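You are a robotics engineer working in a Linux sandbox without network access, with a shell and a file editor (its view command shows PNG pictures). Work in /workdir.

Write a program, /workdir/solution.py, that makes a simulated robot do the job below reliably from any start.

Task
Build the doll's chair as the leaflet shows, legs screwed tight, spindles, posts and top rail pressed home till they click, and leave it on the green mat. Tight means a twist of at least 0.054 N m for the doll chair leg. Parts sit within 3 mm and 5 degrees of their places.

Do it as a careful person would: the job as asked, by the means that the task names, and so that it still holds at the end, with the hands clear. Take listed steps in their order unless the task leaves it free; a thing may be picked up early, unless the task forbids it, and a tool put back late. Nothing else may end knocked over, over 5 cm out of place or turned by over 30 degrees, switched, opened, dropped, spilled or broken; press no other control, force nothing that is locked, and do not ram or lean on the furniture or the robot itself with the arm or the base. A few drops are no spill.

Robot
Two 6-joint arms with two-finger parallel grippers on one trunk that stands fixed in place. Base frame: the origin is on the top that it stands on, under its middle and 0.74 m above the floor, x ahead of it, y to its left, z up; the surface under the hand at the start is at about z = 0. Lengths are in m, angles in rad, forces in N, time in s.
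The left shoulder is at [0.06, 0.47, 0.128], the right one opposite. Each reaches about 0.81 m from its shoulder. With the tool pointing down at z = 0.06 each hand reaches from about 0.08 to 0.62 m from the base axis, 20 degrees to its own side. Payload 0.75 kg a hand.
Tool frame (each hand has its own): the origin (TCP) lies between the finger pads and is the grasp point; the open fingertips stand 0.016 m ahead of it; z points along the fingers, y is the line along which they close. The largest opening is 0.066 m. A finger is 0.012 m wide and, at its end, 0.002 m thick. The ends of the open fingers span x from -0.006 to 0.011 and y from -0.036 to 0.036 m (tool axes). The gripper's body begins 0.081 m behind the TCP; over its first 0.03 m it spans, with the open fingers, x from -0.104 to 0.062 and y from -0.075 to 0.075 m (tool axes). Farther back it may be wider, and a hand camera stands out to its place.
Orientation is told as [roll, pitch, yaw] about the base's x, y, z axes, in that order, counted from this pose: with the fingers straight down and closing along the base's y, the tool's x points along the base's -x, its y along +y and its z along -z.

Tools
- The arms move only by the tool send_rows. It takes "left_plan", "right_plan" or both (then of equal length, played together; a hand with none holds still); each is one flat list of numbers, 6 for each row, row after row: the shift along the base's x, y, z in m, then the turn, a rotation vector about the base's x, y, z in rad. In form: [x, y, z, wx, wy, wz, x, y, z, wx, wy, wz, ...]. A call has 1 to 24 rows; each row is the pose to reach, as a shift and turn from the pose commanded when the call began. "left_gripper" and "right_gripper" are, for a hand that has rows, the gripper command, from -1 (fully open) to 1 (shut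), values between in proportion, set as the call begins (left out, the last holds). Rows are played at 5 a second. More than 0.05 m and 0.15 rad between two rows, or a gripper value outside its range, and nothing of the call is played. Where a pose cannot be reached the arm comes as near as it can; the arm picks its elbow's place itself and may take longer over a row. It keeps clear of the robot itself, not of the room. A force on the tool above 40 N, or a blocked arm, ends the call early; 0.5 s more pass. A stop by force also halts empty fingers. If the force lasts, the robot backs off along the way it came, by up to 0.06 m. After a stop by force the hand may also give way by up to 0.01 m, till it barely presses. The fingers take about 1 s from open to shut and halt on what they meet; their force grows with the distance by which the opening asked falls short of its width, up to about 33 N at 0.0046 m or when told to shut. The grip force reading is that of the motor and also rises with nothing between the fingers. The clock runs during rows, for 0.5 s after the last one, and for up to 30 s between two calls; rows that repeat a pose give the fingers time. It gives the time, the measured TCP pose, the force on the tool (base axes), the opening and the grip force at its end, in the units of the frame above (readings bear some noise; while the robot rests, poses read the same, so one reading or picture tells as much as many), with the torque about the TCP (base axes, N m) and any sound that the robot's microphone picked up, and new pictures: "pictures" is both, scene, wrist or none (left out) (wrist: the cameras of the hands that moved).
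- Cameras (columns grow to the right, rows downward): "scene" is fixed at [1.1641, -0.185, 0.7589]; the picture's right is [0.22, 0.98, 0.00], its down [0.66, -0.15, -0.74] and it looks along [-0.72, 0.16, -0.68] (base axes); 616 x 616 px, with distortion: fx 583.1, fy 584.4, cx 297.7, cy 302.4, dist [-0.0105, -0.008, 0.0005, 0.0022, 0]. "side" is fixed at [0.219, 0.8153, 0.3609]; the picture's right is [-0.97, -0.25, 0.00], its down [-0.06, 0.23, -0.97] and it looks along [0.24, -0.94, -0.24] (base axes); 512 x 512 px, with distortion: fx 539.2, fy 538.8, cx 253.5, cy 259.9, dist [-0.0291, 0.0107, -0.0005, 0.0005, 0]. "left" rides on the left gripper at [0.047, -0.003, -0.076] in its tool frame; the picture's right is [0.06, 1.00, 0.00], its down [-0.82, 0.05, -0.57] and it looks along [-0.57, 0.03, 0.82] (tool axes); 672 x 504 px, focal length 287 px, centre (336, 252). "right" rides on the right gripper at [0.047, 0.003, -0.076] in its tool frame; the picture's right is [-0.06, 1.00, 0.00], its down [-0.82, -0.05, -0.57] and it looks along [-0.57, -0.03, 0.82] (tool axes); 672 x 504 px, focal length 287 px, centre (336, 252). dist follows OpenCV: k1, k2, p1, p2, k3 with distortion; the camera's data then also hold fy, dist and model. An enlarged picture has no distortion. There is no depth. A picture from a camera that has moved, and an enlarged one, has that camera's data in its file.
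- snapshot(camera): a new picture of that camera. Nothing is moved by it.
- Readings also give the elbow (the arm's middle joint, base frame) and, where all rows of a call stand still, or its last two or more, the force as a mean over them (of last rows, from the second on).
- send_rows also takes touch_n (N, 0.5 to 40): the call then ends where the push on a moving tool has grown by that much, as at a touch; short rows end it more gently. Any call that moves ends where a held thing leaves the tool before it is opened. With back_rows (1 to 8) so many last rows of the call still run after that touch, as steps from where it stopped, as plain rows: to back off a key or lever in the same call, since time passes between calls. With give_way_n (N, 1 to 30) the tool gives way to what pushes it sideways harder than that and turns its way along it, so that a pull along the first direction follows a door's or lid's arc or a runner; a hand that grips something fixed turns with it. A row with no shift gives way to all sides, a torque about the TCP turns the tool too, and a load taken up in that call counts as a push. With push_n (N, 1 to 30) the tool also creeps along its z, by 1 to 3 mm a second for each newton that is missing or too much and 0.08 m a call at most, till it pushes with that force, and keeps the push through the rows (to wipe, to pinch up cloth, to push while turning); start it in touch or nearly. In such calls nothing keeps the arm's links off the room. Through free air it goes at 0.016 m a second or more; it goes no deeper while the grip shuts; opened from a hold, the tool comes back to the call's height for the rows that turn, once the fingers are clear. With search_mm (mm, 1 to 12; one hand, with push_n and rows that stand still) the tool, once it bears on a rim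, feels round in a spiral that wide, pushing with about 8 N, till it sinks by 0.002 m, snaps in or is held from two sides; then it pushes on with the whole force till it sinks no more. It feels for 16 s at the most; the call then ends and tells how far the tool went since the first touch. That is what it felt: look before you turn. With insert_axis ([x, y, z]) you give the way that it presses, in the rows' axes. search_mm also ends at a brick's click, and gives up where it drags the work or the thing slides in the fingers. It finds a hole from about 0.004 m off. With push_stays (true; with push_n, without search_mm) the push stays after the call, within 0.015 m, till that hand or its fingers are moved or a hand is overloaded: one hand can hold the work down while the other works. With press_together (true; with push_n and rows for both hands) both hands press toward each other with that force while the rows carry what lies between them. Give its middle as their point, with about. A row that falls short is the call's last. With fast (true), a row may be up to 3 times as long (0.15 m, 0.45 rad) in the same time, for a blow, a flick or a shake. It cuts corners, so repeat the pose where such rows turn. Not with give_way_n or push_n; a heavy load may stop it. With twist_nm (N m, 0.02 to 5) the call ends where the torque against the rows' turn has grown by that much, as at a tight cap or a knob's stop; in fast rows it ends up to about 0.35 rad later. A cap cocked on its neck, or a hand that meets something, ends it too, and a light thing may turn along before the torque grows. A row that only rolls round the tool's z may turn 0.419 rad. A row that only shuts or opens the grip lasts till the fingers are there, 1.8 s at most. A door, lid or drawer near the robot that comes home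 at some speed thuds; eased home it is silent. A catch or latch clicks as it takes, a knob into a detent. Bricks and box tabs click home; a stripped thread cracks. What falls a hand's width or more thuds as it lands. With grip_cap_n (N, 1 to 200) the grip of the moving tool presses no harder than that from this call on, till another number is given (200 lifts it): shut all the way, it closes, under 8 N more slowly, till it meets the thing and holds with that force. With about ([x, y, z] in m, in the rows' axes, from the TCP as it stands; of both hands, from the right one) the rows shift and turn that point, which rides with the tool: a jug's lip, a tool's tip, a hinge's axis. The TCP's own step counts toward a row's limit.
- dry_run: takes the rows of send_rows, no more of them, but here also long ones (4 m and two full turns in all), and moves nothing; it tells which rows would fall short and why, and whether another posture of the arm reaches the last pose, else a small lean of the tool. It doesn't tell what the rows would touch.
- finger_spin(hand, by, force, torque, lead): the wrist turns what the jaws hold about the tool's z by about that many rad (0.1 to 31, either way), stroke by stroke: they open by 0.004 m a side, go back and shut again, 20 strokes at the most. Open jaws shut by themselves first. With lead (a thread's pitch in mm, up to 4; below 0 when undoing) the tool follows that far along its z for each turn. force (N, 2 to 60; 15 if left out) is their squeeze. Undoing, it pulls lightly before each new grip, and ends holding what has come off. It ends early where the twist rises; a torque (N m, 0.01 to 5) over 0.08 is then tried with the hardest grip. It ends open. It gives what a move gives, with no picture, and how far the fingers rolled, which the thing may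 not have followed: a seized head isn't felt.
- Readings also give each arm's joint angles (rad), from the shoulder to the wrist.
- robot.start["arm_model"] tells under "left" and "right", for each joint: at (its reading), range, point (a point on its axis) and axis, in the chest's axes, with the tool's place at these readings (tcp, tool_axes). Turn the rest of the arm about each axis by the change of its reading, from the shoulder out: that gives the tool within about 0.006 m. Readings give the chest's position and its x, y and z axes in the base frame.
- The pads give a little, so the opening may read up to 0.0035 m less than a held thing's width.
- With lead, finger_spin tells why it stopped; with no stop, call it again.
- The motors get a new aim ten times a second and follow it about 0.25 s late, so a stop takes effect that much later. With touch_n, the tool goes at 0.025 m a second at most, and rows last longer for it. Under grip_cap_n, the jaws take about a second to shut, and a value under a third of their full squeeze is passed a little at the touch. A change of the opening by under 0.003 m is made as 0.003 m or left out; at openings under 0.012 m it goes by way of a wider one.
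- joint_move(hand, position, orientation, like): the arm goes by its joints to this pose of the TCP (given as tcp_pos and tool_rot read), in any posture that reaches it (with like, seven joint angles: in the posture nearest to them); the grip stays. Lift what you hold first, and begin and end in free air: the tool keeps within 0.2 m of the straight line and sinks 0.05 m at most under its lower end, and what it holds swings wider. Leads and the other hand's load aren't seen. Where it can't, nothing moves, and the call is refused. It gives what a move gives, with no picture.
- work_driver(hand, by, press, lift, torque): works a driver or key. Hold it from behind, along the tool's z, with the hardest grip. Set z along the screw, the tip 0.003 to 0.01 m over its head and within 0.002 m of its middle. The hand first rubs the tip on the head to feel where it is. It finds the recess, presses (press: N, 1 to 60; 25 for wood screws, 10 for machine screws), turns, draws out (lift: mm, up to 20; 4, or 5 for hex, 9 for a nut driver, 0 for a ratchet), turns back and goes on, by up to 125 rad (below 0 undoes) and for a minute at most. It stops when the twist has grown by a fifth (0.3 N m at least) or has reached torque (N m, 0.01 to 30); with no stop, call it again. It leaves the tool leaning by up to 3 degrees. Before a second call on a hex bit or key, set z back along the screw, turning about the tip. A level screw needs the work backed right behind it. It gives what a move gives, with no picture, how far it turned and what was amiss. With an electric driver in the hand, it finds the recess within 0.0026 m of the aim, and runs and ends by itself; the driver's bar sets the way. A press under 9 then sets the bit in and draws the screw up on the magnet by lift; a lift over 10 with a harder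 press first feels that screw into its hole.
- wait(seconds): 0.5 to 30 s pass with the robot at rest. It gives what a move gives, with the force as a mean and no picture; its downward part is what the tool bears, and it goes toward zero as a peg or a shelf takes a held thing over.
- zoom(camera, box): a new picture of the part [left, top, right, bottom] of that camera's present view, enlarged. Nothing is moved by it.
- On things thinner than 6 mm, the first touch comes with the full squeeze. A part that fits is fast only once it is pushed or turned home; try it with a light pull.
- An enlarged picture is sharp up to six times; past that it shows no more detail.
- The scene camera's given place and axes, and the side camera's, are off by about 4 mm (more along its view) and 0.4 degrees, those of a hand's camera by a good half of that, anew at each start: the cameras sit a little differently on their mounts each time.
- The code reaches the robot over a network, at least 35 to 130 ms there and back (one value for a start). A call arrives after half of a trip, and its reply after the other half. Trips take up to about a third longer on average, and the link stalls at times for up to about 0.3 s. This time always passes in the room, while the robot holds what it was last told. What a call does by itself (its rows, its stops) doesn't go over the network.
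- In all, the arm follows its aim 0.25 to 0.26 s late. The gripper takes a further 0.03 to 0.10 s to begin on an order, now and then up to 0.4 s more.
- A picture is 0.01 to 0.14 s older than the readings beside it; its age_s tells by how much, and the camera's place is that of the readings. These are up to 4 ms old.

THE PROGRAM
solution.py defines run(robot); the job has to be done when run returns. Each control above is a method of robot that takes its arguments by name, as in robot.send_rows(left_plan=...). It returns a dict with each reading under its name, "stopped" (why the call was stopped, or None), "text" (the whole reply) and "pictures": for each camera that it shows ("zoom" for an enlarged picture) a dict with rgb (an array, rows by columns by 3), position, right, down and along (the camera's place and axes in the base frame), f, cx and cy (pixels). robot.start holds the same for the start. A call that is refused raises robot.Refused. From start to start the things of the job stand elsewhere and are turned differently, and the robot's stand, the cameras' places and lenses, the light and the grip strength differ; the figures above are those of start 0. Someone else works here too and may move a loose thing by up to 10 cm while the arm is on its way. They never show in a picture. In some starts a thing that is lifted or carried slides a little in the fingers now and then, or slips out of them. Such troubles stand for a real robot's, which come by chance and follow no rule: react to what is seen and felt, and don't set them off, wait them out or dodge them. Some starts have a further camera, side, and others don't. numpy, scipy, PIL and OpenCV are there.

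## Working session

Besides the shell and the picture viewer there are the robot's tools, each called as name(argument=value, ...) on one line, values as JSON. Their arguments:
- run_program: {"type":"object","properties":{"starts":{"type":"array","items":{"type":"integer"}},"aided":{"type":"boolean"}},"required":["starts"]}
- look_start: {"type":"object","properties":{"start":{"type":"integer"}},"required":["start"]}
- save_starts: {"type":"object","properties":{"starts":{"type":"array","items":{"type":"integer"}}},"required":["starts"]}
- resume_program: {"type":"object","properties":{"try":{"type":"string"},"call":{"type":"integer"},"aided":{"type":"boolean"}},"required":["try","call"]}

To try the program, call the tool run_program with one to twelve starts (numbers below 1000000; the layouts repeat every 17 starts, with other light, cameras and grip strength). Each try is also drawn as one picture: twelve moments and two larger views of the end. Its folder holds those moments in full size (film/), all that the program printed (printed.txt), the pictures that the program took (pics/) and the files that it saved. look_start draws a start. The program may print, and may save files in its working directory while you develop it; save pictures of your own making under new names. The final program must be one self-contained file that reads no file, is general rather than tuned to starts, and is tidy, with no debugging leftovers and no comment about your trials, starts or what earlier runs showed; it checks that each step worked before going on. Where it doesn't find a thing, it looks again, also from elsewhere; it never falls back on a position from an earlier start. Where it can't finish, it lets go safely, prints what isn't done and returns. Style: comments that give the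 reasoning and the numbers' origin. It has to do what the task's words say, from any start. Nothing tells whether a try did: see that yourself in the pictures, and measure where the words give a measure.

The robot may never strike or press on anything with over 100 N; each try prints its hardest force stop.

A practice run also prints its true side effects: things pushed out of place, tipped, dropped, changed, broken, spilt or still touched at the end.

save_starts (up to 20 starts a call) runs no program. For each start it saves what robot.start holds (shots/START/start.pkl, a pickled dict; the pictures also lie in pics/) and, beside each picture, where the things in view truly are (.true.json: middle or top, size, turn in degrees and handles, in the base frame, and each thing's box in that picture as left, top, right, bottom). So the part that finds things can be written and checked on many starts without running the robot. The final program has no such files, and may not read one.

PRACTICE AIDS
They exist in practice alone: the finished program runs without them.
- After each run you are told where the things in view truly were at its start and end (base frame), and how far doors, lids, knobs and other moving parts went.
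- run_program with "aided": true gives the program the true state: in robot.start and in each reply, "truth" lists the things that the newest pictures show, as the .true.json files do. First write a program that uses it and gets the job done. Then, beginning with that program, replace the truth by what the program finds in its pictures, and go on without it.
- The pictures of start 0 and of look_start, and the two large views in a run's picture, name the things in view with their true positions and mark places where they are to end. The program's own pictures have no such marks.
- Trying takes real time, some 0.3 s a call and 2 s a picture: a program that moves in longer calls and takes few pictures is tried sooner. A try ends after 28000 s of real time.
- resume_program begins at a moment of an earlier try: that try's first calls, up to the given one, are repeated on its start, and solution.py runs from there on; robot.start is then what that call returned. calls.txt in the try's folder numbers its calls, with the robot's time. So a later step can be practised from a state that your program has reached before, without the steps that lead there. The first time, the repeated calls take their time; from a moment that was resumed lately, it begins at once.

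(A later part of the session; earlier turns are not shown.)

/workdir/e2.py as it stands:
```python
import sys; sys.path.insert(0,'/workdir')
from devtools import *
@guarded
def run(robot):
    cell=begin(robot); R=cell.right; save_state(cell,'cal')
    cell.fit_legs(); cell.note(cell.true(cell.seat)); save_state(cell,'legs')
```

```bash
cd /workdir && ls && wc -l src/*.py devtools.py e2.py
```

```text
__pycache__
build.py
cam.py
devtools.py
e1.py
e2.py
kin.py
lib.py
mont.py
old
pics
plot.py
runs
shots
solution.py
src
start0
t1.py
topview.py
view
  137 src/a_geom.py
  115 src/b_arm.py
  238 src/c_move.py
  134 src/d_view.py
  107 src/e_fit.py
  139 src/f_parts.py
   60 src/g_survey.py
  176 src/i_cell.py
  145 src/j_skills.py
  206 src/k_job.py
  124 devtools.py
    6 e2.py
 1587 total
```

```bash
cd /workdir && cat src/a_geom.py src/b_arm.py src/c_move.py
```

```text
import copy
import functools

import cv2
import numpy as np
from scipy.optimize import least_squares
from scipy.spatial.transform import Rotation

EX, EY, EZ = np.eye(3)
DOWN = np.diag([-1.0, 1.0, -1.0])  # tool axes at roll = pitch = yaw = 0


class Trouble(Exception):
    """A step could not be done or did not pass its check."""


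# ---------------------------------------------------------------- geometry

def unit(v):
    v = np.asarray(v, float)
    return v / np.maximum(np.linalg.norm(v, axis=-1, keepdims=True), 1e-12)


def norm(v):
    return float(np.linalg.norm(v))


def wrap(angle):
    return (angle + np.pi) % (2 * np.pi) - np.pi


def rot(vector):
    return cv2.Rodrigues(np.array(vector, float).reshape(3))[0]


def rotvec(matrix):
    return Rotation.from_matrix(matrix).as_rotvec()


def pose(position=(0, 0, 0), axes=None):
    T = np.zeros(np.shape(position)[:-1] + (4, 4)) + np.eye(4)
    T[..., :3, 3] = position
    if axes is not None:
        T[..., :3, :3] = axes
    return T


def inv(T):
    return pose(-T[:3, :3].T @ T[:3, 3], T[:3, :3].T)


def apply(T, points):
    return np.asarray(points, float) @ T[:3, :3].T + T[:3, 3]


def shifted(T, shift):
    return pose(T[:3, 3] + shift, T[:3, :3])


def turned(T, vector, about):
    """T turned by a rotation vector about a point, both in base axes."""
    R = rot(vector)
    return pose(about + R @ (T[:3, 3] - about), R @ T[:3, :3])


def difference(A, B):
    """Shift and turn (base axes) that lead from pose B to pose A."""
    return np.r_[A[:3, 3] - B[:3, 3], rotvec(A[:3, :3] @ B[:3, :3].T)]


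def stepped(T, step):
    return pose(T[:3, 3] + step[:3], rot(step[3:]) @ T[:3, :3])


def between(a, b):
    """Rotation vector of the shortest turn from direction a to direction b."""
    axis = np.cross(a, b)
    return unit(axis) * np.arctan2(norm(axis), np.dot(a, b))


def heading(v):
    return float(np.arctan2(v[1], v[0]))


def level(angle):
    return np.array([np.cos(angle), np.sin(angle), 0.0])


def tool_axes(towards, tilt=0.0, roll=0.0):
    """Fingers leaning by tilt from straight down to the heading; they close level at roll 0."""
    return rot(EZ * towards) @ rot(-EY * tilt) @ DOWN @ rot(EZ * roll)


def turns(angles, axis):
    """Stack of rotation matrices about base axis 1 (y) or 2 (z)."""
    i, j = (2, 0) if axis == 1 else (0, 1)
    R = np.zeros(np.shape(angles) + (3, 3))
    R[..., axis, axis] = 1
    R[..., i, i] = R[..., j, j] = np.cos(angles)
    R[..., j, i] = np.sin(angles)
    R[..., i, j] = -np.sin(angles)
    return R


# ---------------------------------------------------------------- obstacles
# Each obstacle is a function from points (..., 3) to their distance from it.

def capsule(a, b, radius):
    a, b = np.array(a, float), np.array(b, float)

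    def distance(p):
        t = np.clip((p - a) @ (b - a) / max(np.dot(b - a, b - a), 1e-12), 0, 1)
        return np.linalg.norm(p - a - t[..., None] * (b - a), axis=-1) - radius
    return distance


def block(T, size):
    back, half = inv(T), np.array(size) / 2

    def distance(p):
        d = np.abs(apply(back, p)) - half
        return np.linalg.norm(np.maximum(d, 0), axis=-1) + np.minimum(d.max(-1), 0)
    return distance


def balls(rows):
    centres, radii = rows[:, :3], rows[:, 3]

    def distance(p):
        square = (p * p).sum(-1)[..., None] - 2 * p @ centres.T + (centres * centres).sum(-1)
        return (np.sqrt(np.maximum(square, 0)) - radii).min(-1)
    return distance


def beads(a, b, radius, count):
    """Rows of x, y, z, radius along a line."""
    return np.c_[np.linspace(a, b, count), np.full(count, radius)]


# ---------------------------------------------------------------- the arms

JOINTS = [0, 1, 3, 4, 5, 6]  # the third of the seven readings is a dummy
ELBOW_OFFSET = 0.0596        # the elbow stands this far ahead of the upper arm's line


# Balls that fill the links and the hand, each in its own frame; the outlines are from side views.
UPPER_ARM = np.vstack([beads((0, 0, 0.1), (0, 0, 0.25), 0.031, 9), [(0.03, 0, 0.295, 0.048), (0.06, 0, 0.3, 0.033)]])
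FOREARM = np.vstack([beads((0, 0, 0.03), (0, 0, 0.15), 0.026, 6), beads((0, 0, 0.18), (0, 0, 0.27), 0.036, 4)])
PALM = np.vstack([beads((0, -0.056, -0.093), (0, 0.056, -0.093), 0.028, 5),          # finger rail
                  beads((0, 0, -0.125), (0, 0, -0.2), 0.036, 3),                     # wrist
                  beads((-0.09, -0.008, -0.117), (-0.09, 0.008, -0.117), 0.033, 2),  # block on a stalk
                  [(-0.048, 0, -0.12, 0.018), (0.047, 0, -0.08, 0.016)]])            # stalk, camera
FINGERTIP = 0.016


def finger_balls(opening):
    sections = ((0.011, 0.003, 0.002, 0.003), (0.0, 0.006, 0.005, 0.005), (-0.014, 0.01, 0.01, 0.008),
                (-0.032, 0.013, 0.016, 0.012), (-0.056, 0.013, 0.017, 0.013))
    return np.array([(i * x, j * (opening / 2 + out), z, radius)
                     for z, x, out, radius in sections for i in (-1, 1) for j in (-1, 1)])


@functools.cache
def finger_skin(opening):
    """Points on the two wedges, close enough together that no rod passes between them."""
    points = []
    for back in np.arange(0, 0.07, 0.005):
        half, thick = min(0.006 + 0.34 * back, 0.025), min(0.002 + 0.49 * back, 0.027)
        across, out = (np.linspace(0, 1, int(size / 0.006) + 2) for size in (2 * half, thick))
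        rim = [(u, v) for u in across for v in out if u in (0, 1) or v in (0, 1)]
        points += [(half * (2 * u - 1), j * (opening / 2 + thick * v), FINGERTIP - back) for u, v in rim for j in (-1, 1)]
    return np.array(points)


class Kinematics:
    """Closed-form model of one arm. Joint vectors are [heading, shoulder, elbow, forearm roll,
    wrist pitch, wrist roll], the left arm's mirrored readings turned to the right arm's signs."""

    def __init__(self, start, side):
        model = start["arm_model"][side]
        points = np.array(model["point"]) + start["chest position"]
        self.signs = np.array([-1, 1, 1, -1, 1, -1]) if side == "left" else np.ones(6)
        self.shoulder, self.stand, self.zeros = points[1], np.eye(3), np.zeros(6)
        self.upper = norm(points[3] - points[1])
        self.fore = norm(points[5] - points[3])
        self.hand = norm(np.add(model["tcp"], start["chest position"]) - points[5])
        self.bend = np.arcsin(ELBOW_OFFSET / self.upper)
        limits = np.sort(np.array(model["range"])[JOINTS] * self.signs[:, None], axis=1)
        self.low, self.high = limits[:, 0] + 0.06, limits[:, 1] - 0.06
        # Nearly stretched, the elbow has to swing widely for a millimetre of reach.
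        self.low[2] = self.bend + 0.22
        self.low[4] = 0.2  # a straight wrist is singular

    def frames(self, q):
        """Axes of the upper arm, forearm and tool and places of elbow, wrist and TCP."""
        q = np.asarray(q, float) + self.zeros
        waist = self.stand @ turns(q[..., 0], 2)
        upper = waist @ turns(q[..., 1], 1)
        fore = waist @ turns(q[..., 1] + q[..., 2], 1)
        tool = fore @ turns(q[..., 3], 2) @ turns(q[..., 4], 1) @ turns(q[..., 5], 2)
        elbow = self.shoulder + upper @ (self.upper * np.array([np.sin(self.bend), 0, np.cos(self.bend)]))
        wrist = elbow + self.fore * fore[..., 2]
        return upper, fore, tool, elbow, wrist, wrist + self.hand * tool[..., 2]

    def forward(self, q):
        _, _, tool, _, _, tcp = self.frames(q)
        return pose(tcp, tool)

    def jacobian(self, q, point):
        """Shift of a point that rides with the tool, and the tool's turn, for each joint (6 x 6)."""
        upper, fore, tool, elbow, wrist, _ = self.frames(q)
        pitch = fore @ turns(q[3] + self.zeros[3], 2)
        axes = np.array([self.stand[:, 2], upper[:, 1], fore[:, 1], fore[:, 2], pitch[:, 1], tool[:, 2]])
        levers = point - np.array([self.shoulder, self.shoulder, elbow, wrist, wrist, wrist])
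        return np.c_[np.cross(axes, levers), axes].T

    def solutions(self, T):
        """Both wrist postures (elbow up) for a tool pose, limits not checked."""
        wrist = (T[:3, 3] - self.hand * T[:3, 2] - self.shoulder) @ self.stand
        reach = norm(wrist)
        cosine = (reach ** 2 - self.upper ** 2 - self.fore ** 2) / (2 * self.upper * self.fore)
        if abs(cosine) > 1:
            return []
        fold = np.arccos(cosine)
        lean = np.arccos(wrist[2] / reach) - np.arctan2(self.fore * np.sin(fold), self.upper + self.fore * cosine)
        arm = [heading(wrist), lean - self.bend, fold + self.bend]
        W = (self.stand @ turns(arm[0], 2) @ turns(lean + fold, 1)).T @ T[:3, :3]
        roll, spin = np.arctan2(W[1, 2], W[0, 2]), np.arctan2(W[2, 1], -W[2, 0])
        pitch = np.arccos(np.clip(W[2, 2], -1, 1))
        return [wrap(np.array(arm + hand) - self.zeros)
                for hand in ([roll, pitch, spin], [roll + np.pi, -pitch, spin + np.pi])]

    def inverse(self, T, near):
        """The posture for a tool pose that continues from near, or None."""
        found = self.solutions(T)
        return min(found, key=lambda q: norm(q - near)) if found else None

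    def room(self, q):
        """How far the joints are from their limits."""
        return min(np.min(q - self.low), np.min(self.high - q))

    def posture(self, T):
        """The working posture (wrist bent down) for a tool pose, or None."""
        found = self.solutions(T)
        return found[0] if found and self.room(found[0]) > 0 else None

    def body(self, q, tool_balls):
        """Centres (..., n, 3) and radii (n) of balls that fill the arm and its hand."""
        upper, fore, tool, elbow, _, tcp = self.frames(q)
        links = ((upper, self.shoulder, UPPER_ARM), (fore, elbow, FOREARM), (tool, tcp, tool_balls))
        centres = [np.asarray(at)[..., None, :] + b[:, :3] @ np.swapaxes(R, -1, -2) for R, at, b in links]
        return np.concatenate(centres, axis=-2), np.concatenate([b[:, 3] for _, _, b in links])


STICKY = np.array([0, 1, 1, 0, 0, 0], bool)  # shoulder and elbow have a wide friction band
STIFFNESS = np.array([150, 300, 300, 55, 55, 10])  # N m / rad, from pressing on the table


class Arm(Kinematics):
    """One arm with its camera. Its poses are the true ones, as far as they are calibrated;
    self.motors is the model by which the robot reads and commands."""

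    # Spread of the errors: joint zeros, the foot's place and lean, the camera's place and axes.
    SPREAD = np.r_[0.015, 0.01, 0.01, [0.05] * 3, [0.005] * 3, [0.008] * 2, [0.002] * 3, [0.003] * 3]

    def __init__(self, cell, side):
        start = cell.robot.start
        super().__init__(start, side)
        self.cell, self.name, self.motors = cell, side, Kinematics(start, side)
        self.read(start)
        self.given_mount = inv(self.motors.forward(self.q)) @ camera_pose(start["pictures"][side])
        self.correct(np.zeros(len(self.SPREAD)))
        self.lens = Picture(start["pictures"][side], self)
        self.aim = None               # commanded joints
        self.way = np.ones(6)         # the way each joint last moved
        self.bias = np.zeros((2, 6))  # lag beyond the model's, moving down and up

    def correct(self, errors):
        self.errors = errors
        self.zeros, self.shoulder = errors[:6], self.motors.shoulder + errors[6:9]
        self.stand = rot([errors[9], errors[10], 0])
        self.mount = self.given_mount @ stepped(np.eye(4), errors[11:])

    def stance(self, given):
        """The posture in which a picture with that given camera pose was taken."""
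        q = self.motors.inverse(given @ inv(self.given_mount), self.q)
        return self.q if q is None or np.abs(q - self.q).max() > 0.03 else q

    def camera(self, q=None):
        return self.forward(self.q if q is None else q) @ self.mount

    def read(self, reply):
        side = self.name
        if side + "_tcp_pos" not in reply:
            return
        axes = Rotation.from_euler("xyz", reply[side + "_tool_rot"]).as_matrix() @ DOWN
        coarse = np.array(reply[side + "_joint angles"])[JOINTS] * self.signs
        fine = self.motors.inverse(pose(reply[side + "_tcp_pos"], axes), coarse)
        # The joint readings come in steps of 1.5 mrad; the tool's pose is read more finely.
        self.q = fine if fine is not None and np.abs(fine - coarse).max() < 0.03 else coarse
        self.opening = reply[side + "_gripper_width"]
        self.squeeze = reply[side + "_grasp_force"]
        self.force = np.array(reply[side + "_contact_force"])
        self.twist = float(np.dot(reply[side + "_wrist_torque"], axes[:, 2]))

    @property
    def T(self):
        return self.forward(self.q)

    @property
    def hand_balls(self):
        """Balls of the hand and of what it holds (tool frame)."""
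        back = inv(self.T)
        load = [part.balls(back @ part.T) for part in self.cell.parts if part.rides_with(self)]
        return np.vstack([PALM, finger_balls(self.opening)] + load)

    def lag(self, q, way):
        """How far the joints rest from their aim: they sag under gravity, and friction holds them
        back by a band that grows with the load (figures from moving each joint to and fro)."""
        _, fore, tool, _, wrist, _ = self.frames(q)
        reach = norm((wrist - self.shoulder)[:2])
        hand = -self.jacobian(q, wrist + tool[:, 2])[2, 3:5]
        sag = np.r_[0, 0.038 * reach, 0.009 * norm(fore[:2, 2]), 0.01 * hand, 0]
        band = np.r_[0.001, 0.028 * reach, 0.007, 0, 0, 0]
        return sag - band * way + self.bias[(way > 0).astype(int), range(6)]

    def swing(self, q):
        """Go by the joints; this also fixes the commanded pose anew."""
        T = self.motors.forward(q)
        like = np.insert(q * self.signs, 2, 0.0)
        self.cell.call("joint_move", hand=self.name, position=T[:3, 3].tolist(), like=like.tolist(),
                       orientation=Rotation.from_matrix(T[:3, :3] @ DOWN).as_euler("xyz").tolist())
        self.aim = np.array(q)

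    def command(self, aims, **options):
        """Send commanded postures as rows, 24 to a call, with more between those too far apart."""
        rows = [self.aim]
        for aim in aims:
            step = difference(self.motors.forward(aim), self.motors.forward(rows[-1]))
            count = int(max(norm(step[:3]) / 0.045, norm(step[3:]) / 0.135)) + 1
            rows += list(np.linspace(rows[-1], aim, count + 1)[1:])
        for first in range(1, len(rows), 24):
            start, part = self.motors.forward(self.aim), rows[first:first + 24]
            plan = np.concatenate([difference(self.motors.forward(q), start) for q in part])
            reply = self.send(plan, part[-1], **options)
        return reply

    def send(self, plan, aim, **options):
        reply = self.cell.call("send_rows", **{self.name + "_plan": plan.tolist()}, **options)
        self.aim = self.q if reply["stopped"] else aim  # a stop makes the measured pose the commanded one
        if reply["stopped"]:
            raise Trouble(f"the {self.name} arm {reply['stopped']}")
        return reply

    def follow(self, postures, free=True, **options):
        """Pass through postures, commanding ahead of them by the lag that each joint will have.
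        After a move through free air the lag that is left improves the model."""
        aims, last = [], self.q
        for q in postures:
            moved = np.abs(q - last) > 0.0007
            self.way = np.where(moved, np.sign(q - last), self.way)
            last = np.where(moved, q, last)
            aims.append(q - self.lag(q, self.way))
        if free:
            # The robot ignores steps under about 1 mm and 5 mrad. A last step that stays inside
            # the shoulder's friction band moves nothing, but makes it take up the exact aim.
            aims += [aims[-1] - [0, 0.008 * self.way[1], 0, 0, 0, 0], aims[-1]]
        reply = self.command(aims, **options)
        if free:
            left = self.q - self.aim - self.lag(self.q, self.way)
            self.bias[(self.way > 0).astype(int), range(6)] += left * STICKY
            self.bias += left * [0.6, 0, 0, 0.4, 0.4, 0.4]  # these scatter by 2 mrad: average them
        return reply

    def settle(self, T, point=(0, 0, 0), tolerance=0.0006, tries=12):
        """Correct until a point of the tool frame is where the pose T has it; gives the level miss."""
        for attempt in range(tries + 1):
            at = apply(self.T, point)
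            miss = np.r_[apply(T, point) - at, difference(T, self.T)[3:]]
            near = abs(miss[2]) < 2 * tolerance and norm(miss[3:]) < 0.012
            if attempt == tries or near and norm(miss[:2]) < tolerance:
                return norm(miss[:2])
            # The last bit is left to the joints that do not stick.
            used = ~STICKY if near and norm(miss[:2]) < 0.002 else np.ones(6, bool)
            weights = np.array([1, 1, 0.3, 0.04, 0.04, 0.04])
            step = np.linalg.lstsq(self.jacobian(self.q, at) * used * weights[:, None], miss * weights, rcond=1e-4)[0]
            self.follow([self.q + step])

    def jaws(self, opening, force=200):
        """Options of a move that opens the fingers to a width, or shuts them (0) with a force."""
        return {self.name + "_gripper": float(np.clip(1 - opening / 0.033, -1, 1)), "grip_cap_n": force}

    def grip(self, opening, force=200, rows=4):
        return self.command([self.aim] * rows, **self.jaws(opening, force))

    def lean(self, point, force):
        """Change of the aim at which the springy joints push with a force at a point."""
        return self.jacobian(self.q, point)[:3].T @ force / STIFFNESS

    def roll(self, angle):
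        """Turn the wrist's last joint alone, which may go 0.419 rad a row."""
        count, axis = int(abs(angle) / 0.41) + 1, self.motors.forward(self.aim)[:3, 2]
        plan = np.concatenate([np.r_[0, 0, 0, axis * angle * (i + 1) / count] for i in range(count)])
        self.send(plan, self.aim + np.eye(6)[5] * angle)

    def spaced(self, corners, speed=1.0):
        """Postures along a path through corners, eased at both ends and inside a row's limits."""
        fine = np.vstack([np.linspace(a, b, 20, endpoint=False) for a, b in zip(corners, corners[1:])] + [corners[-1]])
        _, _, tool, _, _, tcp = self.frames(fine)
        cost = np.max([np.linalg.norm(np.diff(tcp, axis=0), axis=1) / 0.03,
                       np.linalg.norm(np.diff(tool, axis=0), axis=(1, 2)) / np.sqrt(2) / 0.095,
                       np.abs(np.diff(fine, axis=0)).max(1) / 0.12], axis=0)
        run = np.r_[0, np.cumsum(cost + 1e-9)]
        t = np.linspace(0, 1, int(np.ceil(run[-1] / speed)) + 1)[1:]
        at = (t - 0.45 * np.sin(2 * np.pi * t) / (2 * np.pi)) * run[-1]
        return list(np.stack([np.interp(at, run, fine[:, j]) for j in range(6)], axis=1))

    def straight(self, A, B, near, step=0.005):
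        """Postures on the straight way from pose A (left out) to pose B, or None if out of reach."""
        gap, postures = difference(B, A), []
        count = int(max(norm(gap[:3]), 0.2 * norm(gap[3:])) / step) + 1
        for share in np.linspace(0, 1, count + 1)[1:]:
            q = self.inverse(stepped(A, share * gap), near)
            if q is None or self.room(q) < -0.05 or np.abs(q - near).max() > 0.5:
                return None
            postures.append(q)
            near = q
        return postures

    def glide(self, poses, step=0.005, **options):
        """Go straight to a tool pose, or through several, by that step a row."""
        postures, last = [self.q], self.T
        for T in np.reshape(poses, (-1, 4, 4)):
            more, last = self.straight(last, T, postures[-1], step), T
            if more is None:
                raise Trouble(f"the {self.name} arm cannot reach that far")
            postures += more
        return self.follow(postures[1:], **options)

    def clearance(self, q, obstacles, hand):
        """Least gap between the obstacles and the arm at postures q (..., 6), with those hand balls."""
        centres, radii = self.body(q, hand)
        return np.min([(distance(centres) - radii).min(-1) for distance in obstacles], axis=0)

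    def balls(self, q=None):
        return np.column_stack(self.body(self.q if q is None else q, self.hand_balls))

    def rate(self, poses, obstacles, opening):
        """How well the arm can take tool poses in turn: 1 with ample room, 0 or less if not at all."""
        postures = []
        for T in poses:
            postures.append(self.posture(T))
            if postures[-1] is None or np.abs(postures[-1] - postures[max(len(postures) - 2, 0)]).max() > 1:
                return -9.0
        gap = self.clearance(np.array(postures), obstacles, PALM).min() / 0.03
        if gap > 0:
            skin = np.vstack([apply(T, finger_skin(opening)) for T in poses])
            gap = min(gap, min(distance(skin).min() for distance in obstacles) / 0.008, 1)
        return gap * (0.5 + 0.5 * min(min(self.room(q) for q in postures) / 0.4, 1))

    def route(self, start, goal, obstacles, margin=0.03):
        """Corners of a joint path that keeps the margin, or as much of it as its ends have."""
        hand = self.hand_balls
        ends = self.clearance(np.array([start, goal]), obstacles, hand)

        def free(a, b):
            q = np.linspace(a, b, int(np.abs(b - a).max() / 0.04) + 3)
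            away = np.abs(q[:, None] - np.array([start, goal])).max(-1)
            needed = np.minimum(margin, (ends - 0.002 + 0.04 * away).min(-1))
            return np.all(self.clearance(q, obstacles, hand) >= needed)

        if free(start, goal):
            return [start, goal]
        draw = np.random.default_rng(0)
        trees = [[([start], 0.0)], [([goal], 0.0)]]
        for spread in np.linspace(0.15, 1.0, 500):
            via = start + (goal - start) * draw.uniform(-0.1, 1.1, 6) + spread * draw.normal(size=6) * [0.4, 0.5, 0.5, 0.5, 0.5, 0.5]
            via = np.clip(via, self.low, self.high)
            if self.clearance(via, obstacles, hand) < margin:
                continue
            joined = []
            for tree in trees:
                for path, cost in sorted(tree, key=lambda b: b[1] + norm(b[0][-1] - via))[:3]:
                    if free(path[-1], via):
                        tree.append((path + [via], cost + norm(path[-1] - via)))
                        joined.append(path + [via])
                        break
            if len(joined) == 2:
                return joined[0] + joined[1][-2::-1]
        raise Trouble(f"no free way for the {self.name} arm")
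```

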